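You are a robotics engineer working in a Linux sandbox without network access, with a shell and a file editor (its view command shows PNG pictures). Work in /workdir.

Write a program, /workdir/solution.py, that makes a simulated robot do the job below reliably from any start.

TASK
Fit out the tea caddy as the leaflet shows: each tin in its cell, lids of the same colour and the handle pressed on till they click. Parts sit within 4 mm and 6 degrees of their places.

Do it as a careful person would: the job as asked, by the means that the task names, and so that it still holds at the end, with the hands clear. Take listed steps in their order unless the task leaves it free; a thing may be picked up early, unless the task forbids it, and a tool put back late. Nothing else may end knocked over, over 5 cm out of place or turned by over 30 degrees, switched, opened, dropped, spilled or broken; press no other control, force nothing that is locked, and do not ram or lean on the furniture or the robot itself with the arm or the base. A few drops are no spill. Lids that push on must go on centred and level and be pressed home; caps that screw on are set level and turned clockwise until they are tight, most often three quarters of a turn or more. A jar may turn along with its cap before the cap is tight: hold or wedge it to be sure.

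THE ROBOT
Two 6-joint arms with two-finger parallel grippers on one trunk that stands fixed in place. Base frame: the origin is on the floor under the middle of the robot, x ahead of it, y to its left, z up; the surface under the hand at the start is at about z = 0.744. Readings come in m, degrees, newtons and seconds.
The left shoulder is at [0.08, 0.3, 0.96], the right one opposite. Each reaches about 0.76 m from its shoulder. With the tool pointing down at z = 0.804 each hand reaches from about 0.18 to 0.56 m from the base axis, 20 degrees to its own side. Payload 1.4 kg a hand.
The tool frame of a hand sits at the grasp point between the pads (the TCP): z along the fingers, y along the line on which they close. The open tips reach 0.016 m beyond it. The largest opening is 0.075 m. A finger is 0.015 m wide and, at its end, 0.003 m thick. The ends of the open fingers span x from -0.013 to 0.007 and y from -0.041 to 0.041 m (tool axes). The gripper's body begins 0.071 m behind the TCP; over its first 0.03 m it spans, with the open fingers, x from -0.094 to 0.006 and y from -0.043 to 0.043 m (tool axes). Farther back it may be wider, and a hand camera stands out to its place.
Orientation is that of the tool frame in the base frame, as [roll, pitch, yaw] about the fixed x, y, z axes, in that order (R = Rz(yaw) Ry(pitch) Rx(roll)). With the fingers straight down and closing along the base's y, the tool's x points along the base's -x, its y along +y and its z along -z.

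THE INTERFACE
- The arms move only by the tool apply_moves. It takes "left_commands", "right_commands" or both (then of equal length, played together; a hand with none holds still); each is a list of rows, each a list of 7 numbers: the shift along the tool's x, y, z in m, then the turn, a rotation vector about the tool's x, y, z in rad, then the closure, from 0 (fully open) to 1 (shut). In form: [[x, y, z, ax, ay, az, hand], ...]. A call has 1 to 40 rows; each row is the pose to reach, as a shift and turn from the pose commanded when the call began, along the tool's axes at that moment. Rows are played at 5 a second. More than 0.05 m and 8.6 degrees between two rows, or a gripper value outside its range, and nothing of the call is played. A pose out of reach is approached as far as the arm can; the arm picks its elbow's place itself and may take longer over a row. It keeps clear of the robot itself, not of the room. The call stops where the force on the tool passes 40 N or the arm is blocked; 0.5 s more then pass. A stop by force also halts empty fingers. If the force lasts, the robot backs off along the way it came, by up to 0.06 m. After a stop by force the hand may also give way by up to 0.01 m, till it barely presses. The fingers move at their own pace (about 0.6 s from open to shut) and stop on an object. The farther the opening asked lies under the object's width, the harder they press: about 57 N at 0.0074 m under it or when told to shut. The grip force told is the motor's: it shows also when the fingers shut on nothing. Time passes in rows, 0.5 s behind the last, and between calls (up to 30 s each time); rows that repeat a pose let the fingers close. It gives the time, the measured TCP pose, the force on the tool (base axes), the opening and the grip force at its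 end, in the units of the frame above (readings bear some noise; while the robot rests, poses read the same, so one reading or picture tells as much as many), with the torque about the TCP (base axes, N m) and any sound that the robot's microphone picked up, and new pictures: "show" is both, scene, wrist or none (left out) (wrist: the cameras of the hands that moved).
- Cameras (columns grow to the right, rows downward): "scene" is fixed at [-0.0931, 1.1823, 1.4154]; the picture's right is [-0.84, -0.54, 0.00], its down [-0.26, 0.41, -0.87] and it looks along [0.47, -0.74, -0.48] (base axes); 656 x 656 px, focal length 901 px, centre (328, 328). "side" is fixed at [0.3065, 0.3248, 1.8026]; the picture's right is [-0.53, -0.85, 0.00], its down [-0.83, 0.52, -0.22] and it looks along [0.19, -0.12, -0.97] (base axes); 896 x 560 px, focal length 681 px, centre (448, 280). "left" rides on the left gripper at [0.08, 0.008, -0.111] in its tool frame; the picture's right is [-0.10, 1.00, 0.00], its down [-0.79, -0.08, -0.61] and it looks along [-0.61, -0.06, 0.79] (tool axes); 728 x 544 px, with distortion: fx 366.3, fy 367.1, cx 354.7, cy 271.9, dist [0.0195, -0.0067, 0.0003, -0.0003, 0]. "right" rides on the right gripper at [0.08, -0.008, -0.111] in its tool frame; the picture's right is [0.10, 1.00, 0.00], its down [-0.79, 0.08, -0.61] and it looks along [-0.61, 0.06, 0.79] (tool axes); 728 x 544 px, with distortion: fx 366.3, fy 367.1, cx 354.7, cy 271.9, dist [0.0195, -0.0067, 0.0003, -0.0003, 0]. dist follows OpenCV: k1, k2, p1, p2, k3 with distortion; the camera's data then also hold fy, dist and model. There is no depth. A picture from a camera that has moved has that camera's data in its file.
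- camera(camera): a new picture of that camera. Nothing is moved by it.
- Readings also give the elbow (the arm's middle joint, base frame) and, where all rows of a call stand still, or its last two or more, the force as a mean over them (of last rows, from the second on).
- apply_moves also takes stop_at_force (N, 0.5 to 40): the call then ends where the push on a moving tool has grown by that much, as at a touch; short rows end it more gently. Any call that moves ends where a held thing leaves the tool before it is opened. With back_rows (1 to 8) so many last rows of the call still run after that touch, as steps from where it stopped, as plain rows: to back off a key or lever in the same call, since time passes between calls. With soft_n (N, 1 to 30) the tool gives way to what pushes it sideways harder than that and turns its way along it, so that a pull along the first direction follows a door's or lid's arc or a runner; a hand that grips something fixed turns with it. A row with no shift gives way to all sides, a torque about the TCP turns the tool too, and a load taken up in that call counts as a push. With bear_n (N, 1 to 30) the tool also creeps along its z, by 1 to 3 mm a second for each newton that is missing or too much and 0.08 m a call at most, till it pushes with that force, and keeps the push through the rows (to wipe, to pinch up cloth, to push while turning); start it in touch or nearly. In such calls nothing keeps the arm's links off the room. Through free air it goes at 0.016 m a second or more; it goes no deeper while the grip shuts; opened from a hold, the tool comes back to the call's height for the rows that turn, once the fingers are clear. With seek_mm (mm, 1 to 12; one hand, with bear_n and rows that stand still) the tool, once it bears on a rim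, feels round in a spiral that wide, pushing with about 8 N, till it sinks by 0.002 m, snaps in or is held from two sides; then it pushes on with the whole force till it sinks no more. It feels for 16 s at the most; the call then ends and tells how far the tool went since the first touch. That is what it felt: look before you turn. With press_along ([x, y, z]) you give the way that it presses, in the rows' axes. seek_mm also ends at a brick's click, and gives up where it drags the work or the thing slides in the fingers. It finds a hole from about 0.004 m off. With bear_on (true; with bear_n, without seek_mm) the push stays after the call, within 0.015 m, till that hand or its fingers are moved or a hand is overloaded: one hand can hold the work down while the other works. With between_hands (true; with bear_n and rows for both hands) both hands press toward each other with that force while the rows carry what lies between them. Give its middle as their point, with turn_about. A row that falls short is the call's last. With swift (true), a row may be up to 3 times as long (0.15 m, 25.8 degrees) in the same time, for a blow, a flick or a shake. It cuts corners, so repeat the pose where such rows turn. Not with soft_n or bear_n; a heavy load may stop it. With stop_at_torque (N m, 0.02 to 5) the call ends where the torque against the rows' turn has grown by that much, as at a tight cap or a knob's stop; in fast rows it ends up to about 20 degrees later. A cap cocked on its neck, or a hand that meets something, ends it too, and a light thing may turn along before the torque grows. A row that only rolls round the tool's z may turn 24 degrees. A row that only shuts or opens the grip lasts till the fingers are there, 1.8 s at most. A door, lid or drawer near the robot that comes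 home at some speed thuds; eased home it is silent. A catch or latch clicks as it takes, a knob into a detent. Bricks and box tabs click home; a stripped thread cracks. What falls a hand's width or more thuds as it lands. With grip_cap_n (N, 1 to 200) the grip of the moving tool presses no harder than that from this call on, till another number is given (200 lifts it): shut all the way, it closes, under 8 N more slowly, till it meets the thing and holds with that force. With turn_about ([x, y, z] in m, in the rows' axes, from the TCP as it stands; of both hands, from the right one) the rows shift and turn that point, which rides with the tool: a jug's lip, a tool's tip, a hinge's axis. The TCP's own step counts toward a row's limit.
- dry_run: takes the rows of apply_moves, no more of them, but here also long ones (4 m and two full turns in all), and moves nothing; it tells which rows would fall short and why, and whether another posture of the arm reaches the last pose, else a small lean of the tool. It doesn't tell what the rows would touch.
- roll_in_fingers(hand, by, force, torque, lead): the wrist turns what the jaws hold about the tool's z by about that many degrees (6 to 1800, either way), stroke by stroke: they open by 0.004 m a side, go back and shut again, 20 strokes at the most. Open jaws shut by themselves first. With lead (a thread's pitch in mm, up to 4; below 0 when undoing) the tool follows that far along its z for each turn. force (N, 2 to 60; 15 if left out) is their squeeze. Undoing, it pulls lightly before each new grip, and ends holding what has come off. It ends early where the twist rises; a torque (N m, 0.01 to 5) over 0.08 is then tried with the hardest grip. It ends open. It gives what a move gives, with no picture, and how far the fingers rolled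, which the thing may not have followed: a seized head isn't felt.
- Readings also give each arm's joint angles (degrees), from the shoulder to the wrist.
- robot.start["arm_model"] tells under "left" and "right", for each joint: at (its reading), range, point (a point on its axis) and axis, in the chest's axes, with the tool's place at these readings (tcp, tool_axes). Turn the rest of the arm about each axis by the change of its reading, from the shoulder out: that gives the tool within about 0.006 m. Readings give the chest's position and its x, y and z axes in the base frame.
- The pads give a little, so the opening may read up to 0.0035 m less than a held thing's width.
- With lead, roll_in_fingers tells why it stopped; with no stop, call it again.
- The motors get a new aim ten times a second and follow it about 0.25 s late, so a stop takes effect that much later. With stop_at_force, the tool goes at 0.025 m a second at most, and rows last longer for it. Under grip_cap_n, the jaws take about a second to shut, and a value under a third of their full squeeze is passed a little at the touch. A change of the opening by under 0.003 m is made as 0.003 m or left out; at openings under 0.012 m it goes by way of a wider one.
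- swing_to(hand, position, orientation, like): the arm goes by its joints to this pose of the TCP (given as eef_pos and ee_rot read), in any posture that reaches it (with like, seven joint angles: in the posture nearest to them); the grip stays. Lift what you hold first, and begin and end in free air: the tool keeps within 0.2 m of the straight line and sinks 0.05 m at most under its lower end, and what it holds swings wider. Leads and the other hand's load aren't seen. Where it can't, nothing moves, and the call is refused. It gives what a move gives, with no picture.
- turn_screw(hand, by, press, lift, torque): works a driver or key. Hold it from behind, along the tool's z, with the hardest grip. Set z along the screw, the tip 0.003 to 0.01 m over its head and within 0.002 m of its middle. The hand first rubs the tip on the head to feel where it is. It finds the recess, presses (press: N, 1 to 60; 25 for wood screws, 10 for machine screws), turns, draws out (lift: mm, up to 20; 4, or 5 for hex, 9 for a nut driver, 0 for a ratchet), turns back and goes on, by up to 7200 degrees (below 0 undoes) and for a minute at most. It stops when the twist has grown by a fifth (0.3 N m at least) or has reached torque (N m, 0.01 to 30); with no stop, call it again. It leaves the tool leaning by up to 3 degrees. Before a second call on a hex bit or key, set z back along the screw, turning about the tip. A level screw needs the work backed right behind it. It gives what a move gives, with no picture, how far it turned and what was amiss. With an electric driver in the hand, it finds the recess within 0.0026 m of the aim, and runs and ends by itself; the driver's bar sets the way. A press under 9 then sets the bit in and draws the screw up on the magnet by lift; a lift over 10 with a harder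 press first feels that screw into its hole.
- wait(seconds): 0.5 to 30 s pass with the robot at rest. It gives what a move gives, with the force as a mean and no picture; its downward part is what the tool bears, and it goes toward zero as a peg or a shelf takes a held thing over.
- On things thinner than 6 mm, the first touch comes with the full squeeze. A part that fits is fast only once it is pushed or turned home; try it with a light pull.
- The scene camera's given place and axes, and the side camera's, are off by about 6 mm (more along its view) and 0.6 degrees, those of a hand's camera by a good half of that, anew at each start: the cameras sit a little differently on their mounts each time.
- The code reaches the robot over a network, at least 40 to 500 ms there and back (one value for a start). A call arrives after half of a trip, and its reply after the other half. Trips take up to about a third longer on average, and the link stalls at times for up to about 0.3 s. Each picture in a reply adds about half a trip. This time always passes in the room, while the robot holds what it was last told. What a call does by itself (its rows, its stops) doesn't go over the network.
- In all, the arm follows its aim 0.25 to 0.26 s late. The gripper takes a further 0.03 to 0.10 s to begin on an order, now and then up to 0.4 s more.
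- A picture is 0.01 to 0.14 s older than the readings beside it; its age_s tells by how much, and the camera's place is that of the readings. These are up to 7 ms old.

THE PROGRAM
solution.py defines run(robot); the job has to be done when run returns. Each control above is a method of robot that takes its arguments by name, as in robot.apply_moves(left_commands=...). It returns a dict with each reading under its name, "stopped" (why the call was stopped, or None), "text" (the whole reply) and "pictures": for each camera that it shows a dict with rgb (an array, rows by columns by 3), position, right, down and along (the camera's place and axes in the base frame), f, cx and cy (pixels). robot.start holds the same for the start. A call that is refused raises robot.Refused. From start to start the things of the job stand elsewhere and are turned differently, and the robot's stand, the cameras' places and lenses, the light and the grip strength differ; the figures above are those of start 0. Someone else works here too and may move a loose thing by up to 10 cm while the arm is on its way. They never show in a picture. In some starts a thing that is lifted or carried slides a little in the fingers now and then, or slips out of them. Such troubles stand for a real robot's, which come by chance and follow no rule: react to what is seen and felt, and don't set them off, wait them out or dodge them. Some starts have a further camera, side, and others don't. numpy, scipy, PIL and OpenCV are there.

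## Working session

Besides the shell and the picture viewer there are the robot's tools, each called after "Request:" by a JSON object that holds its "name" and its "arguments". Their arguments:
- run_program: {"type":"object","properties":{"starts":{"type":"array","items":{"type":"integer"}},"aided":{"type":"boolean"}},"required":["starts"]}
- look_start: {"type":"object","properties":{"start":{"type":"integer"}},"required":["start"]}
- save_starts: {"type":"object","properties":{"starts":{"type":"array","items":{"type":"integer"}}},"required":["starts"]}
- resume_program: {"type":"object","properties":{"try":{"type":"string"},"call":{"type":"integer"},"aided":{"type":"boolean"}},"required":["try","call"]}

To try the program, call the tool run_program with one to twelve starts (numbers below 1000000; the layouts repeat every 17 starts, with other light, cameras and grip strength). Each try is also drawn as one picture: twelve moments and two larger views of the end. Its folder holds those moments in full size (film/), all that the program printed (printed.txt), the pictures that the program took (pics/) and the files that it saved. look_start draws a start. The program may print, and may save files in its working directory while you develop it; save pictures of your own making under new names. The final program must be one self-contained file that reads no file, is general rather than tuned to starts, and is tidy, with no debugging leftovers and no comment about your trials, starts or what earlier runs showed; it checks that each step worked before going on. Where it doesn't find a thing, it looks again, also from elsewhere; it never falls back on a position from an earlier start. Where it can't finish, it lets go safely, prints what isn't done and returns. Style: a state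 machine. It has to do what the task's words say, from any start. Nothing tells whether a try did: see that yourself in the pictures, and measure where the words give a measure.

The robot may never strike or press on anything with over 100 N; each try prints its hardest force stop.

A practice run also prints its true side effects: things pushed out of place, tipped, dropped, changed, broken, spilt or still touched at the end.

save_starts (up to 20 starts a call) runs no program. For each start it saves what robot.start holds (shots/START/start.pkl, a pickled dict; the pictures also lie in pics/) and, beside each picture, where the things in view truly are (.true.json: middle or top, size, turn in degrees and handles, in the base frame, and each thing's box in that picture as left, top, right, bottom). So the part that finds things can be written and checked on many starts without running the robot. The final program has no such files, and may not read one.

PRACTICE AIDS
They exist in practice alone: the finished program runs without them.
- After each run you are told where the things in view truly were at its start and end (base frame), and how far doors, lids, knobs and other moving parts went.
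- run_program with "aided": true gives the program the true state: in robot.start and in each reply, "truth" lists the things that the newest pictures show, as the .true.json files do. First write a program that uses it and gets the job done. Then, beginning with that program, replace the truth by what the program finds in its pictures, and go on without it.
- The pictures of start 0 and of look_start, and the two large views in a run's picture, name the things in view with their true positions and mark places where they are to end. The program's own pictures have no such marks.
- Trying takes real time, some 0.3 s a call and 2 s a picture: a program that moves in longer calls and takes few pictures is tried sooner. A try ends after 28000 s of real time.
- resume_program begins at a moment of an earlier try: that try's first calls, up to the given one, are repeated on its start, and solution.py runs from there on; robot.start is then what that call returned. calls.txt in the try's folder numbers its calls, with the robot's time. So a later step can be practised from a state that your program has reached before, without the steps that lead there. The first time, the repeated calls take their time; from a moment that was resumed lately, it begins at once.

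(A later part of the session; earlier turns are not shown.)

Request:
{"name": "run_program", "arguments": {"starts": [152,159,160,161,162,163,164,165,166,167,168,169], "aided": true}}

```text
start 152: the program ran to its end; ended at 1406 s after 531 calls; force stops 0; side effects: none; picture: runs/043_start152/film.png
truly, at the start (base frame, m): tea caddy middle [0.529, 0.007, 0.758], turned 89.0 degrees; long divider middle [0.507, -0.235, 0.76], turned -100.0 degrees; short divider middle [0.429, -0.221, 0.76], turned -100.0 degrees; short divider middle [0.468, -0.228, 0.76], turned -100.0 degrees; green tea tin middle [0.632, 0.293, 0.771], turned -26.0 degrees; red tea tin middle [0.442, 0.346, 0.771], turned 94.0 degrees; yellow tea tin middle [0.459, 0.265, 0.771], turned -13.0 degrees; blue tea tin middle [0.758, 0.318, 0.771], turned -97.0 degrees; orange tea tin middle [0.659, 0.008, 0.771], turned -160.0 degrees; purple tea tin middle [0.718, 0.12, 0.771], turned -73.0 degrees; green tin lid middle [0.367, -0.124, 0.743], turned 75.0 degrees; red tin lid middle [0.466, 0.177, 0.743], turned 157.0 degrees; yellow tin lid middle [0.665, -0.11, 0.743], turned 134.0 degrees; blue tin lid middle [0.317, -0.224, 0.743], turned 169.0 degrees; orange tin lid middle [0.389, -0.385, 0.743], turned -58.0 degrees; purple tin lid middle [0.409, 0.094, 0.743], turned 13.0 degrees
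truly, at the end (base frame, m): tea caddy middle [0.523, 0.005, 0.758], turned 89.0 degrees; long divider middle [0.522, 0.006, 0.761], turned -91.0 degrees; short divider middle [0.522, -0.024, 0.761], turned 179.0 degrees; short divider middle [0.523, 0.035, 0.761], turned 179.0 degrees; green tea tin middle [0.491, -0.051, 0.777], turned -87.0 degrees; red tea tin middle [0.492, 0.008, 0.777], turned 24.0 degrees; yellow tea tin middle [0.494, 0.063, 0.777], turned -14.0 degrees; blue tea tin middle [0.552, -0.054, 0.777], turned -88.0 degrees; orange tea tin middle [0.551, 0.005, 0.777], turned -171.0 degrees; purple tea tin middle [0.553, 0.065, 0.777], turned -55.0 degrees; green tin lid middle [0.491, -0.051, 0.811], turned 95.0 degrees; red tin lid middle [0.492, 0.008, 0.811], turned 126.0 degrees; yellow tin lid middle [0.494, 0.063, 0.811], turned 114.0 degrees; blue tin lid middle [0.552, -0.054, 0.811], turned 119.0 degrees; orange tin lid middle [0.551, 0.005, 0.811], turned 71.0 degrees; purple tin lid middle [0.553, 0.065, 0.811], turned 2.0 degrees
The caddy is fitted out. | moves 17 setbacks 0

start 159: the program ran to its end; ended at 1149 s after 513 calls; force stops 0; side effects: none; picture: runs/043_start159/film.png
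truly, at the start (base frame, m): tea caddy middle [0.503, -0.001, 0.758], turned -92.0 degrees; long divider middle [0.559, -0.288, 0.76], turned -86.0 degrees; short divider middle [0.479, -0.293, 0.76], turned -86.0 degrees; short divider middle [0.519, -0.29, 0.76], turned -86.0 degrees; green tea tin middle [0.336, 0.335, 0.771], turned 132.0 degrees; red tea tin middle [0.518, 0.18, 0.771], turned -149.0 degrees; yellow tea tin middle [0.426, 0.212, 0.771], turned -85.0 degrees; blue tea tin middle [0.512, 0.381, 0.771], turned -80.0 degrees; orange tea tin middle [0.623, 0.277, 0.771], turned 144.0 degrees; purple tea tin middle [0.61, 0.184, 0.771], turned 125.0 degrees; green tin lid middle [0.37, -0.05, 0.743], turned 148.0 degrees; red tin lid middle [0.333, 0.059, 0.743], turned -41.0 degrees; yellow tin lid middle [0.395, -0.206, 0.743], turned 73.0 degrees; blue tin lid middle [0.735, -0.266, 0.743], turned 31.0 degrees; orange tin lid middle [0.309, -0.255, 0.743], turned -91.0 degrees; purple tin lid middle [0.307, -0.163, 0.743], turned 63.0 degrees
truly, at the end (base frame, m): tea caddy middle [0.457, -0.004, 0.758], turned -69.0 degrees; long divider middle [0.456, -0.004, 0.761], turned 111.0 degrees; short divider middle [0.467, -0.031, 0.761], turned 21.0 degrees; short divider middle [0.446, 0.024, 0.761], turned 21.0 degrees; green tea tin middle [0.462, 0.063, 0.777], turned -168.0 degrees; red tea tin middle [0.482, 0.008, 0.777], turned -158.0 degrees; yellow tea tin middle [0.502, -0.047, 0.777], turned -115.0 degrees; blue tea tin middle [0.407, 0.041, 0.777], turned 160.0 degrees; orange tea tin middle [0.427, -0.013, 0.777], turned 44.0 degrees; purple tea tin middle [0.447, -0.069, 0.777], turned 125.0 degrees; green tin lid middle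 [0.462, 0.063, 0.811], turned -12.0 degrees; red tin lid middle [0.482, 0.008, 0.811], turned -61.0 degrees; yellow tin lid middle [0.502, -0.047, 0.811], turned 102.0 degrees; blue tin lid middle [0.407, 0.041, 0.811], turned 101.0 degrees; orange tin lid middle [0.427, -0.013, 0.811], turned 39.0 degrees; purple tin lid middle [0.447, -0.069, 0.811], turned 34.0 degrees
The caddy is fitted out. | moves 20 setbacks 0

start 160: the program ran to its end; ended at 1292 s after 556 calls; force stops 0; side effects: none; picture: runs/043_start160/film.png
truly, at the start (base frame, m): tea caddy middle [0.534, 0.052, 0.756], turned -96.0 degrees; long divider middle [0.62, -0.194, 0.758], turned -86.0 degrees; short divider middle [0.54, -0.2, 0.758], turned -86.0 degrees; short divider middle [0.58, -0.197, 0.758], turned -86.0 degrees; green tea tin middle [0.421, 0.395, 0.769], turned -47.0 degrees; red tea tin middle [0.655, 0.363, 0.769], turned 42.0 degrees; yellow tea tin middle [0.402, 0.172, 0.769], turned 159.0 degrees; blue tea tin middle [0.592, 0.257, 0.769], turned 1.0 degrees; orange tea tin middle [0.39, 0.261, 0.769], turned -178.0 degrees; purple tea tin middle [0.473, 0.258, 0.769], turned 76.0 degrees; green tin lid middle [0.366, -0.048, 0.741], turned 89.0 degrees; red tin lid middle [0.672, 0.071, 0.741], turned 164.0 degrees; yellow tin lid middle [0.458, -0.363, 0.741], turned -97.0 degrees; blue tin lid middle [0.381, -0.259, 0.741], turned 170.0 degrees; orange tin lid middle [0.453, -0.255, 0.741], turned -99.0 degrees; purple tin lid middle [0.41, 0.028, 0.741], turned 3.0 degrees
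truly, at the end (base frame, m): tea caddy middle [0.526, 0.05, 0.756], turned -96.0 degrees; long divider middle [0.525, 0.05, 0.759], turned -96.0 degrees; short divider middle [0.522, 0.02, 0.759], turned 174.0 degrees; short divider middle [0.528, 0.079, 0.759], turned 174.0 degrees; green tea tin middle [0.559, 0.107, 0.775], turned -74.0 degrees; red tea tin middle [0.554, 0.049, 0.775], turned -26.0 degrees; yellow tea tin middle [0.546, -0.014, 0.775], turned 144.0 degrees; blue tea tin middle [0.5, 0.11, 0.775], turned -30.0 degrees; orange tea tin middle [0.494, 0.052, 0.775], turned 125.0 degrees; purple tea tin middle [0.488, -0.005, 0.775], turned -150.0 degrees; green tin lid middle [0.559, 0.107, 0.809], turned 102.0 degrees; red tin lid middle [0.554, 0.049, 0.809], turned 147.0 degrees; yellow tin lid middle [0.546, -0.014, 0.809], turned -113.0 degrees; blue tin lid middle [0.5, 0.11, 0.809], turned 153.0 degrees; orange tin lid middle [0.494, 0.052, 0.809], turned -46.0 degrees; purple tin lid middle [0.488, -0.005, 0.809], turned -33.0 degrees
The caddy is fitted out. | moves 20 setbacks 0

start 161: the program ran to its end; ended at 1127 s after 484 calls; force stops 0; side effects: none; picture: runs/043_start161/film.png
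truly, at the start (base frame, m): tea caddy middle [0.494, 0.036, 0.752], turned -99.0 degrees; long divider middle [0.545, -0.236, 0.754], turned -95.0 degrees; short divider middle [0.466, -0.229, 0.754], turned -95.0 degrees; short divider middle [0.505, -0.233, 0.754], turned -95.0 degrees; green tea tin middle [0.544, 0.248, 0.766], turned 81.0 degrees; red tea tin middle [0.38, 0.448, 0.766], turned 11.0 degrees; yellow tea tin middle [0.628, 0.027, 0.766], turned -85.0 degrees; blue tea tin middle [0.471, 0.361, 0.766], turned 102.0 degrees; orange tea tin middle [0.285, 0.355, 0.766], turned -72.0 degrees; purple tea tin middle [0.626, 0.363, 0.766], turned 75.0 degrees; green tin lid middle [0.344, 0.115, 0.737], turned 19.0 degrees; red tin lid middle [0.368, 0.203, 0.737], turned -9.0 degrees; yellow tin lid middle [0.35, -0.198, 0.737], turned 3.0 degrees; blue tin lid middle [0.34, -0.103, 0.737], turned 99.0 degrees; orange tin lid middle [0.334, 0.006, 0.737], turned -67.0 degrees; purple tin lid middle [0.367, 0.31, 0.737], turned -166.0 degrees
truly, at the end (base frame, m): tea caddy middle [0.489, 0.035, 0.752], turned -99.0 degrees; long divider middle [0.489, 0.035, 0.755], turned -99.0 degrees; short divider middle [0.494, 0.064, 0.755], turned 171.0 degrees; short divider middle [0.484, 0.006, 0.755], turned 171.0 degrees; green tea tin middle [0.526, 0.089, 0.772], turned 62.0 degrees; red tea tin middle [0.517, 0.033, 0.772], turned -78.0 degrees; yellow tea tin middle [0.508, -0.029, 0.772], turned -74.0 degrees; blue tea tin middle [0.468, 0.1, 0.772], turned 12.0 degrees; orange tea tin middle [0.459, 0.042, 0.772], turned 118.0 degrees; purple tea tin middle [0.449, -0.016, 0.772], turned 107.0 degrees; green tin lid middle [0.526, 0.089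, 0.806], turned -171.0 degrees; red tin lid middle [0.517, 0.033, 0.806], turned 31.0 degrees; yellow tin lid middle [0.508, -0.029, 0.806], turned 14.0 degrees; blue tin lid middle [0.468, 0.1, 0.806], turned -101.0 degrees; orange tin lid middle [0.459, 0.042, 0.806], turned 124.0 degrees; purple tin lid middle [0.449, -0.016, 0.806], turned 55.0 degrees
The caddy is fitted out. | moves 18 setbacks 0

start 162: the program ran to its end; ended at 1228 s after 551 calls; force stops 0; side effects: none; picture: runs/043_start162/film.png
truly, at the start (base frame, m): tea caddy middle [0.532, 0.141, 0.772], turned -85.0 degrees; long divider middle [0.615, -0.157, 0.774], turned -94.0 degrees; short divider middle [0.535, -0.152, 0.774], turned -94.0 degrees; short divider middle [0.575, -0.155, 0.774], turned -94.0 degrees; green tea tin middle [0.657, 0.455, 0.785], turned 79.0 degrees; red tea tin middle [0.642, 0.352, 0.785], turned -136.0 degrees; yellow tea tin middle [0.397, 0.436, 0.785], turned -161.0 degrees; blue tea tin middle [0.461, 0.336, 0.785], turned -121.0 degrees; orange tea tin middle [0.362, 0.212, 0.785], turned -99.0 degrees; purple tea tin middle [0.706, 0.245, 0.785], turned 144.0 degrees; green tin lid middle [0.473, -0.024, 0.757], turned -21.0 degrees; red tin lid middle [0.381, 0.34, 0.757], turned -87.0 degrees; yellow tin lid middle [0.39, -0.049, 0.757], turned -98.0 degrees; blue tin lid middle [0.401, -0.21, 0.757], turned -92.0 degrees; orange tin lid middle [0.381, -0.13, 0.757], turned -61.0 degrees; purple tin lid middle [0.394, 0.092, 0.757], turned -21.0 degrees
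truly, at the end (base frame, m): tea caddy middle [0.486, 0.086, 0.772], turned -95.0 degrees; long divider middle [0.486, 0.086, 0.775], turned -95.0 degrees; short divider middle [0.489, 0.115, 0.775], turned -5.0 degrees; short divider middle [0.484, 0.057, 0.775], turned 175.0 degrees; green tea tin middle [0.519, 0.143, 0.791], turned 64.0 degrees; red tea tin middle [0.514, 0.086, 0.791], turned 159.0 degrees; blue tea tin middle [0.461, 0.149, 0.791], turned -44.0 degrees; orange tea tin middle [0.456, 0.091, 0.791], turned -163.0 degrees; purple tea tin middle [0.45, 0.033, 0.791], turned -176.0 degrees; green tin lid middle [0.519, 0.143, 0.825], turned 83.0 degrees; red tin lid middle [0.514, 0.086, 0.825], turned 128.0 degrees; yellow tin lid middle [0.508, 0.026, 0.825], turned -94.0 degrees; blue tin lid middle [0.461, 0.149, 0.825], turned -87.0 degrees; orange tin lid middle [0.456, 0.091, 0.825], turned -26.0 degrees; purple tin lid middle [0.45, 0.033, 0.825], turned -55.0 degrees; caddy handle middle [0.486, 0.086, 0.828], turned -95.0 degrees
The caddy is fitted out. | moves 21 setbacks 0

start 163: the program ran to its end; ended at 2056 s after 736 calls; force stops 0; side effects: none; picture: runs/043_start163/film.png
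truly, at the start (base frame, m): tea caddy middle [0.589, 0.099, 0.76], turned -105.0 degrees; long divider middle [0.57, -0.166, 0.762], turned -101.0 degrees; short divider middle [0.491, -0.15, 0.762], turned -101.0 degrees; short divider middle [0.531, -0.158, 0.762], turned -101.0 degrees; green tea tin middle [0.493, 0.503, 0.774], turned 131.0 degrees; red tea tin middle [0.753, 0.211, 0.774], turned 7.0 degrees; yellow tea tin middle [0.544, 0.361, 0.774], turned 153.0 degrees; blue tea tin middle [0.716, 0.053, 0.774], turned 108.0 degrees; orange tea tin middle [0.681, 0.45, 0.774], turned 3.0 degrees; purple tea tin middle [0.472, 0.182, 0.774], turned 46.0 degrees; green tin lid middle [0.439, -0.003, 0.745], turned 5.0 degrees; red tin lid middle [0.368, 0.181, 0.745], turned 164.0 degrees; yellow tin lid middle [0.44, -0.313, 0.745], turned -146.0 degrees; blue tin lid middle [0.793, -0.158, 0.745], turned -36.0 degrees; orange tin lid middle [0.337, -0.13, 0.745], turned -81.0 degrees; purple tin lid middle [0.454, 0.364, 0.745], turned -61.0 degrees
truly, at the end (base frame, m): tea caddy middle [0.457, 0.076, 0.76], turned -93.0 degrees; long divider middle [0.457, 0.076, 0.763], turned -93.0 degrees; short divider middle [0.455, 0.047, 0.763], turned 177.0 degrees; short divider middle [0.459, 0.105, 0.763], turned 177.0 degrees; green tea tin middle [0.488, 0.135, 0.78], turned 89.0 degrees; red tea tin middle [0.484, 0.073, 0.78], turned 35.0 degrees; yellow tea tin middle [0.481, 0.015, 0.78], turned 100.0 degrees; blue tea tin middle [0.429, 0.134, 0.78], turned 143.0 degrees; orange tea tin middle [0.426, 0.079, 0.78], turned 24.0 degrees; purple tea tin middle [0.423, 0.021, 0.78], turned 113.0 degrees; green tin lid middle [0.488, 0.135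, 0.814], turned 80.0 degrees; red tin lid middle [0.484, 0.073, 0.814], turned -108.0 degrees; yellow tin lid middle [0.481, 0.015, 0.814], turned 141.0 degrees; blue tin lid middle [0.429, 0.134, 0.814], turned 12.0 degrees; orange tin lid middle [0.426, 0.079, 0.814], turned -53.0 degrees; purple tin lid middle [0.423, 0.021, 0.814], turned 77.0 degrees
The caddy is fitted out. | moves 26 setbacks 1

start 164: the program ran to its end; ended at 1446 s after 531 calls; force stops 0; side effects: none; picture: runs/043_start164/film.png
truly, at the start (base frame, m): tea caddy middle [0.54, 0.212, 0.771], turned -101.0 degrees; long divider middle [0.559, -0.073, 0.773], turned -93.0 degrees; short divider middle [0.479, -0.069, 0.773], turned -93.0 degrees; short divider middle [0.519, -0.071, 0.773], turned -93.0 degrees; green tea tin middle [0.605, 0.385, 0.784], turned -143.0 degrees; red tea tin middle [0.494, 0.48, 0.784], turned 117.0 degrees; yellow tea tin middle [0.424, 0.272, 0.784], turned 103.0 degrees; blue tea tin middle [0.381, 0.163, 0.784], turned -118.0 degrees; orange tea tin middle [0.734, 0.48, 0.784], turned 65.0 degrees; purple tea tin middle [0.588, 0.498, 0.784], turned -59.0 degrees; green tin lid middle [0.41, 0.034, 0.756], turned 137.0 degrees; red tin lid middle [0.404, 0.383, 0.756], turned -28.0 degrees; yellow tin lid middle [0.669, 0.248, 0.756], turned -106.0 degrees; blue tin lid middle [0.365, -0.06, 0.756], turned -132.0 degrees; orange tin lid middle [0.33, -0.244, 0.756], turned -172.0 degrees; purple tin lid middle [0.306, 0.07, 0.756], turned -170.0 degrees
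truly, at the end (base frame, m): tea caddy middle [0.496, 0.171, 0.771], turned -113.0 degrees; long divider middle [0.496, 0.171, 0.774], turned 67.0 degrees; short divider middle [0.507, 0.198, 0.774], turned -23.0 degrees; short divider middle [0.484, 0.144, 0.774], turned -23.0 degrees; green tea tin middle [0.543, 0.214, 0.79], turned -156.0 degrees; red tea tin middle [0.523, 0.161, 0.79], turned 75.0 degrees; yellow tea tin middle [0.498, 0.105, 0.79], turned -179.0 degrees; blue tea tin middle [0.49, 0.237, 0.79], turned -120.0 degrees; orange tea tin middle [0.466, 0.181, 0.79], turned 72.0 degrees; purple tea tin middle [0.443, 0.128, 0.79], turned -61.0 degrees; green tin lid middle [0.543, 0.214, 0.824], turned 164.0 degrees; red tin lid middle [0.523, 0.161, 0.824], turned -121.0 degrees; yellow tin lid middle [0.498, 0.105, 0.824], turned -129.0 degrees; blue tin lid middle [0.49, 0.237, 0.824], turned -75.0 degrees; orange tin lid middle [0.466, 0.181, 0.824], turned -164.0 degrees; purple tin lid middle [0.443, 0.128, 0.824], turned 177.0 degrees
The caddy is fitted out. | moves 21 setbacks 1

start 165: the program ran to its end; ended at 398 s after 178 calls; force stops 0; side effects: none; picture: runs/043_start165/film.png
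truly, at the start (base frame, m): tea caddy middle [0.65, 0.061, 0.752], turned -81.0 degrees; long divider middle [0.777, -0.203, 0.754], turned -65.0 degrees; short divider middle [0.704, -0.236, 0.754], turned -65.0 degrees; short divider middle [0.741, -0.22, 0.754], turned -65.0 degrees; green tea tin middle [0.549, 0.308, 0.766], turned -107.0 degrees; red tea tin middle [0.636, 0.273, 0.766], turned 16.0 degrees; yellow tea tin middle [0.565, 0.227, 0.766], turned 161.0 degrees; blue tea tin middle [0.806, 0.106, 0.766], turned -87.0 degrees; orange tea tin middle [0.466, 0.249, 0.766], turned 62.0 degrees; purple tea tin middle [0.74, 0.241, 0.766], turned 166.0 degrees; green tin lid middle [0.532, -0.03, 0.737], turned 116.0 degrees; red tin lid middle [0.441, 0.149, 0.737], turned -133.0 degrees; yellow tin lid middle [0.5, 0.062, 0.737], turned -61.0 degrees; blue tin lid middle [0.556, -0.299, 0.737], turned -12.0 degrees; orange tin lid middle [0.598, -0.152, 0.737], turned -163.0 degrees; purple tin lid middle [0.5, -0.173, 0.737], turned 180.0 degrees
truly, at the end (base frame, m): tea caddy middle [0.489, 0.003, 0.752], turned -80.0 degrees; long divider middle [0.735, -0.228, 0.754], turned -66.0 degrees; short divider middle [0.661, -0.261, 0.754], turned -66.0 degrees; short divider middle [0.698, -0.244, 0.754], turned -66.0 degrees; green tea tin middle [0.549, 0.308, 0.766], turned -107.0 degrees; red tea tin middle [0.636, 0.273, 0.766], turned 16.0 degrees; yellow tea tin middle [0.565, 0.227, 0.766], turned 161.0 degrees; blue tea tin middle [0.806, 0.106, 0.766], turned -87.0 degrees; orange tea tin middle [0.466, 0.249, 0.766], turned 62.0 degrees; purple tea tin middle [0.74, 0.241, 0.766], turned 166.0 degrees; green tin lid middle [0.489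, -0.251, 0.737], turned 96.0 degrees; red tin lid middle [0.441, 0.149, 0.737], turned -133.0 degrees; yellow tin lid middle [0.411, 0.309, 0.737], turned -91.0 degrees; blue tin lid middle [0.556, -0.299, 0.737], turned -12.0 degrees; orange tin lid middle [0.629, -0.081, 0.737], turned -143.0 degrees; purple tin lid middle [0.5, -0.173, 0.737], turned 180.0 degrees
Not done: long divider, first short divider, second short di | moves 12 setbacks 0

start 166: the program ran to its end; ended at 1571 s after 634 calls; force stops 0; side effects: none; picture: runs/043_start166/film.png
truly, at the start (base frame, m): tea caddy middle [0.462, 0.107, 0.754], turned -81.0 degrees; long divider middle [0.609, -0.185, 0.756], turned -80.0 degrees; short divider middle [0.53, -0.198, 0.756], turned -80.0 degrees; short divider middle [0.57, -0.191, 0.756], turned -80.0 degrees; green tea tin middle [0.286, 0.414, 0.768], turned 126.0 degrees; red tea tin middle [0.567, 0.495, 0.768], turned 149.0 degrees; yellow tea tin middle [0.499, 0.296, 0.768], turned -113.0 degrees; blue tea tin middle [0.367, 0.309, 0.768], turned -40.0 degrees; orange tea tin middle [0.485, 0.46, 0.768], turned 160.0 degrees; purple tea tin middle [0.617, 0.232, 0.768], turned 11.0 degrees; green tin lid middle [0.313, 0.01, 0.739], turned -88.0 degrees; red tin lid middle [0.323, 0.122, 0.739], turned 144.0 degrees; yellow tin lid middle [0.441, -0.211, 0.739], turned -70.0 degrees; blue tin lid middle [0.34, -0.068, 0.739], turned -172.0 degrees; orange tin lid middle [0.742, -0.163, 0.739], turned 178.0 degrees; purple tin lid middle [0.28, 0.271, 0.739], turned -127.0 degrees
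truly, at the end (base frame, m): tea caddy middle [0.415, 0.061, 0.754], turned -92.0 degrees; long divider middle [0.415, 0.061, 0.757], turned -92.0 degrees; short divider middle [0.413, 0.032, 0.757], turned 178.0 degrees; short divider middle [0.416, 0.09, 0.757], turned 178.0 degrees; green tea tin middle [0.445, 0.12, 0.774], turned 154.0 degrees; red tea tin middle [0.442, 0.061, 0.774], turned 64.0 degrees; yellow tea tin middle [0.439, 0.001, 0.774], turned 23.0 degrees; blue tea tin middle [0.388, 0.12, 0.774], turned -34.0 degrees; orange tea tin middle [0.383, 0.062, 0.774], turned 95.0 degrees; purple tea tin middle [0.381, 0.005, 0.774], turned 130.0 degrees; green tin lid middle [0.445, 0.12, 0.807], turned 109.0 degrees; red tin lid middle [0.442, 0.061, 0.807], turned -78.0 degrees; yellow tin lid middle [0.439, 0.001, 0.807], turned 178.0 degrees; blue tin lid middle [0.388, 0.12, 0.807], turned -145.0 degrees; orange tin lid middle [0.383, 0.062, 0.807], turned -174.0 degrees; purple tin lid middle [0.381, 0.005, 0.807], turned 102.0 degrees
The caddy is fitted out. | moves 31 setbacks 0

start 167: the program ran to its end; ended at 1768 s after 707 calls; force stops 0; side effects: none; picture: runs/043_start167/film.png
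truly, at the start (base frame, m): tea caddy middle [0.725, 0.168, 0.77], turned -111.0 degrees; long divider middle [0.564, -0.251, 0.772], turned -123.0 degrees; short divider middle [0.497, -0.208, 0.772], turned -123.0 degrees; short divider middle [0.531, -0.23, 0.772], turned -123.0 degrees; green tea tin middle [0.443, 0.258, 0.784], turned 3.0 degrees; red tea tin middle [0.587, 0.374, 0.784], turned 49.0 degrees; yellow tea tin middle [0.473, 0.334, 0.784], turned -110.0 degrees; blue tea tin middle [0.598, 0.205, 0.784], turned 143.0 degrees; orange tea tin middle [0.736, 0.361, 0.784], turned 58.0 degrees; purple tea tin middle [0.527, 0.083, 0.784], turned 169.0 degrees; green tin lid middle [0.378, -0.247, 0.755], turned -159.0 degrees; red tin lid middle [0.434, 0.091, 0.755], turned 77.0 degrees; yellow tin lid middle [0.382, -0.03, 0.755], turned 7.0 degrees; blue tin lid middle [0.544, -0.047, 0.755], turned -38.0 degrees; orange tin lid middle [0.718, -0.256, 0.755], turned -121.0 degrees; purple tin lid middle [0.399, -0.157, 0.755], turned -134.0 degrees
truly, at the end (base frame, m): tea caddy middle [0.515, 0.026, 0.77], turned -98.0 degrees; long divider middle [0.514, 0.026, 0.773], turned -98.0 degrees; short divider middle [0.51, -0.003, 0.773], turned 172.0 degrees; short divider middle [0.519, 0.056, 0.773], turned 172.0 degrees; green tea tin middle [0.55, 0.083, 0.79], turned 167.0 degrees; red tea tin middle [0.542, 0.025, 0.79], turned -18.0 degrees; yellow tea tin middle [0.534, -0.035, 0.79], turned -179.0 degrees; blue tea tin middle [0.492, 0.09, 0.79], turned 167.0 degrees; orange tea tin middle [0.484, 0.029, 0.79], turned 82.0 degrees; purple tea tin middle [0.475, -0.027, 0.79], turned -60.0 degrees; green tin lid middle [0.55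, 0.083, 0.823], turned -138.0 degrees; red tin lid middle [0.542, 0.025, 0.823], turned 39.0 degrees; yellow tin lid middle [0.534, -0.035, 0.823], turned -1.0 degrees; blue tin lid middle [0.492, 0.09, 0.823], turned -16.0 degrees; orange tin lid middle [0.484, 0.029, 0.823], turned -109.0 degrees; purple tin lid middle [0.475, -0.027, 0.823], turned -122.0 degrees
The caddy is fitted out. | moves 25 setbacks 0

start 168: the program ran to its end; ended at 1059 s after 437 calls; force stops 0; side effects: none; picture: runs/043_start168/film.png
truly, at the start (base frame, m): tea caddy middle [0.497, 0.373, 0.769], turned -166.0 degrees; long divider middle [0.56, 0.047, 0.771], turned -82.0 degrees; short divider middle [0.481, 0.035, 0.771], turned -82.0 degrees; short divider middle [0.521, 0.041, 0.771], turned -82.0 degrees; green tea tin middle [0.549, 0.588, 0.782], turned 95.0 degrees; red tea tin middle [0.4, 0.49, 0.782], turned -101.0 degrees; yellow tea tin middle [0.387, 0.573, 0.782], turned 119.0 degrees; blue tea tin middle [0.332, 0.36, 0.782], turned 70.0 degrees; orange tea tin middle [0.224, 0.401, 0.782], turned 72.0 degrees; purple tea tin middle [0.283, 0.537, 0.782], turned 71.0 degrees; green tin lid middle [0.429, 0.22, 0.754], turned -84.0 degrees; red tin lid middle [0.207, 0.497, 0.754], turned -156.0 degrees; yellow tin lid middle [0.408, -0.087, 0.754], turned 102.0 degrees; blue tin lid middle [0.655, 0.142, 0.754], turned 21.0 degrees; orange tin lid middle [0.326, -0.012, 0.754], turned 89.0 degrees; purple tin lid middle [0.351, 0.112, 0.754], turned 144.0 degrees
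truly, at the end (base frame, m): tea caddy middle [0.492, 0.372, 0.769], turned -166.0 degrees; long divider middle [0.492, 0.372, 0.772], turned 14.0 degrees; short divider middle [0.463, 0.365, 0.772], turned -76.0 degrees; short divider middle [0.52, 0.379, 0.772], turned 104.0 degrees; green tea tin middle [0.553, 0.358, 0.788], turned 59.0 degrees; red tea tin middle [0.496, 0.344, 0.788], turned 172.0 degrees; yellow tea tin middle [0.44, 0.328, 0.788], turned -171.0 degrees; blue tea tin middle [0.541, 0.412, 0.788], turned -116.0 degrees; orange tea tin middle [0.483, 0.398, 0.788], turned -105.0 degrees; purple tea tin middle [0.426, 0.386, 0.788], turned 45.0 degrees; green tin lid middle [0.553, 0.358, 0.822], turned -161.0 degrees; red tin lid middle [0.496, 0.344, 0.822], turned 87.0 degrees; yellow tin lid middle [0.44, 0.328, 0.822], turned 154.0 degrees; blue tin lid middle [0.541, 0.412, 0.822], turned 45.0 degrees; orange tin lid middle [0.483, 0.398, 0.822], turned -88.0 degrees; purple tin lid middle [0.426, 0.386, 0.822], turned 167.0 degrees
The caddy is fitted out. | moves 18 setbacks 1

start 169: the program ran to its end; ended at 1377 s after 571 calls; force stops 0; side effects: none; picture: runs/043_start169/film.png
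truly, at the start (base frame, m): tea caddy middle [0.529, 0.007, 0.772], turned 89.0 degrees; long divider middle [0.507, -0.235, 0.774], turned -100.0 degrees; short divider middle [0.429, -0.221, 0.774], turned -100.0 degrees; short divider middle [0.468, -0.228, 0.774], turned -100.0 degrees; green tea tin middle [0.632, 0.293, 0.785], turned -26.0 degrees; red tea tin middle [0.442, 0.346, 0.785], turned 94.0 degrees; yellow tea tin middle [0.459, 0.265, 0.785], turned -13.0 degrees; blue tea tin middle [0.758, 0.318, 0.785], turned -97.0 degrees; orange tea tin middle [0.659, 0.008, 0.785], turned -160.0 degrees; purple tea tin middle [0.718, 0.12, 0.785], turned -73.0 degrees; green tin lid middle [0.367, -0.124, 0.757], turned 75.0 degrees; red tin lid middle [0.466, 0.177, 0.757], turned 157.0 degrees; yellow tin lid middle [0.665, -0.11, 0.757], turned 134.0 degrees; blue tin lid middle [0.317, -0.224, 0.757], turned 169.0 degrees; orange tin lid middle [0.389, -0.385, 0.757], turned -58.0 degrees; purple tin lid middle [0.409, 0.094, 0.757], turned 13.0 degrees
truly, at the end (base frame, m): tea caddy middle [0.402, 0.023, 0.772], turned 89.0 degrees; long divider middle [0.401, 0.023, 0.775], turned -91.0 degrees; short divider middle [0.402, 0.053, 0.775], turned 179.0 degrees; short divider middle [0.401, -0.006, 0.775], turned 179.0 degrees; green tea tin middle [0.37, -0.033, 0.791], turned -58.0 degrees; red tea tin middle [0.371, 0.026, 0.791], turned -97.0 degrees; yellow tea tin middle [0.371, 0.081, 0.791], turned 127.0 degrees; blue tea tin middle [0.428, -0.037, 0.791], turned -90.0 degrees; orange tea tin middle [0.429, 0.023, 0.791], turned -71.0 degrees; purple tea tin middle [0.432, 0.083, 0.791], turned -54.0 degrees; green tin lid middle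 [0.37, -0.033, 0.825], turned -126.0 degrees; red tin lid middle [0.371, 0.026, 0.825], turned -43.0 degrees; yellow tin lid middle [0.371, 0.081, 0.825], turned -176.0 degrees; blue tin lid middle [0.428, -0.037, 0.825], turned 89.0 degrees; orange tin lid middle [0.429, 0.023, 0.825], turned -118.0 degrees; purple tin lid middle [0.432, 0.083, 0.825], turned -159.0 degrees
The caddy is fitted out. | moves 19 setbacks 0
```

```bash
cd /workdir; ls; wc -l src/*; cat dev/mk.sh; cat dev/st.py; cut -c1-220 runs/043_start165/log.txt | tail -60
```

```text
__pycache__
dev
maps
pics
runs
shots
solution.py
src
src_019
src_023
src_025
src_028
src_029
src_030
src_031
src_032
src_035
src_039
src_043
src_old1
src_old2
start0
v
   203 src/a_geometry.py
   201 src/b_shapes.py
   112 src/c_picture.py
   280 src/d_world.py
   244 src/e_lookout.py
   217 src/f_arms.py
   162 src/g_planner.py
   442 src/h_strategy.py
   510 src/j_job.py
  2371 total
#!/bin/bash
cd /workdir; cat src/[a-y]_*.py "$@" > solution.py; python -m py_compile solution.py && wc -l solution.py
"""helpers: strategy/planner from a logged world; top view drawing"""
import sys; sys.path.insert(0,'/workdir/dev')
from rv import *
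def state(run,n):
    run=full(run);e=next(e for e in log(run)[n::-1] if 'world' in e);w,L=rebuild(e['world']);G=Ground()
    G.views,G.votes=pickle.load(open(f'/workdir/runs/{run}/map.pkl','rb'));w0,_=rebuild(next(e for e in log(run)[8:] if 'world' in e)['world']);G.finish(w0)
    w.take_stance({h:(read_joints(log(run)[n]['r'],h),round(log(run)[n]['r'][h+'_width']*1e3,1)) for h in HANDS})
    P=Planner(w,G);return w,G,P,Strategy(P)
def top(w,G,z=0.9):
    im=np.full((int(700*z),int(1100*z),3),255,np.uint8);px=lambda p:np.c_[(550-p[:,1])*z,(900-p[:,0])*z].astype(np.int32)
    for c,r,h in zip(px(G.cells),G.reaches.ravel(),G.heights.ravel()):
        if r or h: cv2.circle(im,tuple(c),4,(200,200,255) if h else (225,225,225),-1)
    col=dict(green=(0,160,0),red=(0,0,220),yellow=(0,200,220),blue=(220,80,0),orange=(0,130,255),purple=(160,0,160))
    for n in SHAPES:
        if n in w.bodies:
            pts=px(carry(w.pose(n),np.vstack(SHAPES[n].solids)));cv2.drawContours(im,[cv2.convexHull(pts)],0,col.get(n.split()[0],(0,0,0)),-1 if 'tin' in n else 2)
    return im
[130 299] CHECK
[131 300]   look rl ca ra 13 [0.6 8.4 0.  0.6 8.7 0. ] lean [0. 0.]
[131 300] == MOVE rack right -> table cost 2.1 tilt 40 from [ 720. -235.] to [ 702. -244.]
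[131 300] REACH
[134 306]   look r ra 6 [ 0.1 20.   0.   0.1 20.1  0. ] lean [0. 0.]
[134 306] GRIP
[136 312]   settle 2 2 [ 0.7  2.1  0.1  0.2 -0.   0.3]
[137 314]   go [ 2.1 -0.2  3.8  0.  -0.3 -0.1] [ 0.1 20.   0.   0.1 20.1  0. ] lean [0. 0.]
[137 314] SLIDE
[138 316]   push [-0. -0.  0.] felt [7.1, -0.4, -1.0] [ 0.1 20.   0.   0.1 20.1  0. ] lean [0. 0.]
[139 318]   go [ 1.  -0.8 -1.2  0.2 -0.1 -0.1] [ 0.1 20.   0.   0.1 20.1  0. ] lean [0. 0.]
[140 320]   go [-2.4 -2.3 -3.9 -0.2  0.3 -0.1] [ 0.1 20.   0.   0.1 20.1  0. ] lean [0. 0.]
[141 322]   go [-3.  -0.8 -3.8  0.4  0.3  0.5] [ 0.1 20.   0.   0.1 20.1  0. ] lean [0. 0.]
[141 322] RELEASE
[142 323]   push [0. 0. 0.] felt [-0.3, 0.7, -0.1] [1.7 4.3 0.  1.7 2.5 0. ] lean [0. 0.]
[143 324]   fingers 70.30 70.30 0.10
[144 326]   go [-0.7  0.  -3.4 -0.   0.2  0. ] [1.7 4.3 0.  1.7 2.5 0. ] lean [0. 0.]
[144 326] CHECK
[145 327]   look rl ca ra 13 [ 0.8 12.8  0.   0.8 12.2  0. ] lean [0. 0.]
[145 327] == MOVE rack right -> table cost 3.3 tilt 50 from [ 713. -239.] to [ 776. -205.]
[145 327] REACH
[148 335]   look r ra 6 
[148 335] GRIP
[149 338]   settle 1 2 [-0.3 -1.1  1.4 -0.  -0.1 -0.3]
[150 340]   go [ 1.  -1.1  0.4 -0.   0.  -0.3] 
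[150 340] SLIDE
[151 341]   push [0. 0. 0.] felt [2.0, -0.1, -0.5] 
[152 344]   go [ -9.8  -5.4 -12.5  -0.2   1.4  -0.8] 
[153 346]   go [-4.5 -1.1 -4.9  0.   0.5 -0.2] 
[154 348]   go [-1.5  1.6 -5.4  0.   0.1  0. ] 
[155 351]   go [-0.7  2.  -7.2  0.   0.3  0.2] 
[156 352]   go [-1.3  0.7 -7.9  0.   0.1  0.1] 
[156 352] RELEASE
[157 354]   push [0. 0. 0.] felt [4.0, 0.7, -1.2] [1.5 1.7 0.  1.5 1.3 0. ] lean [0. 0.]
[158 355]   fingers 70.30 70.30 0.10
[159 357]   go [ 0.2  0.3 -1.1  0.  -0.1  0. ] [1.5 1.7 0.  1.5 1.3 0. ] lean [0. 0.]
[159 357] CHECK
[160 358]   look rl ca 10 [ 5.2 -5.3  0.   5.1 -8.7  0. ] lean [0. 0.]
[162 364]   look rls ca ra 17 [  3.9 -48.7   0.    3.9 -49.    0. ] lean [0. 0.]
[162 364] == MOVE rack right -> table cost 3.3 tilt 50 from [ 733. -229.] to [ 776. -205.]
[162 364] REACH
[165 371]   look r ra 6 [  4.1 -48.7   0.    4.1 -49.1   0. ] lean [0. 0.]
[165 371] GRIP
[166 374]   settle 1 2 [ 0.3  0.   1.9  0.2 -0.1  0. ]
[167 376]   go [-0.6 -0.6 -1.6  0.1  0.  -0.2] [  4.1 -48.7   0.    4.1 -49.1   0. ] lean [0. 0.]
[167 376] SLIDE
[168 377]   push [0. 0. 0.] felt [3.7, -0.5, -1.0] [  4.1 -48.7   0.    4.1 -49.1   0. ] lean [0. 0.]
[169 380]   go [ -9.   -5.3 -13.   -0.1   1.5  -0.5] [  4.1 -48.7   0.    4.1 -49.1   0. ] lean [0. 0.]
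[170 382]   go [-4.6 -2.2 -5.8  0.1  0.8 -0.2] [  4.1 -48.7   0.    4.1 -49.1   0. ] lean [0. 0.]
[171 385]   go [-1.4  1.  -6.   0.1  0.2  0.2] [  4.1 -48.7   0.    4.1 -49.1   0. ] lean [0. 0.]
[172 386]   go [-1.7  1.  -6.   0.1  0.2  0.2] [  4.1 -48.7   0.    4.1 -49.1   0. ] lean [0. 0.]
[172 386] RELEASE
[173 388]   push [0. 0. 0.] felt [-3.1, 0.2, -0.8] [2.  1.9 0.  2.  1.3 0. ] lean [0. 0.]
[174 389]   fingers 70.30 70.30 0.00
[175 391]   go [-1.2  0.3 -1.6 -0.   0.1  0. ] [2.  1.9 0.  2.  1.3 0. ] lean [0. 0.]
[175 391] CHECK
[176 392]   look rl ca ra 10 [ 6.9  0.4  0.   6.9 -2.2  0. ] lean [0. 0.]
[176 392] FINISH
[178 398]   look lrs ca ra grL reL yeL blL orL puL grT reT yeT blT orT puT 14 
[178 398] PRINT Not done: long divider, first short divider, second short divider, green tin, red tin, yellow tin, blue tin, orange tin, purple tin, green lid, red lid, yellow lid, blue lid, orange lid, purple lid, handl
```

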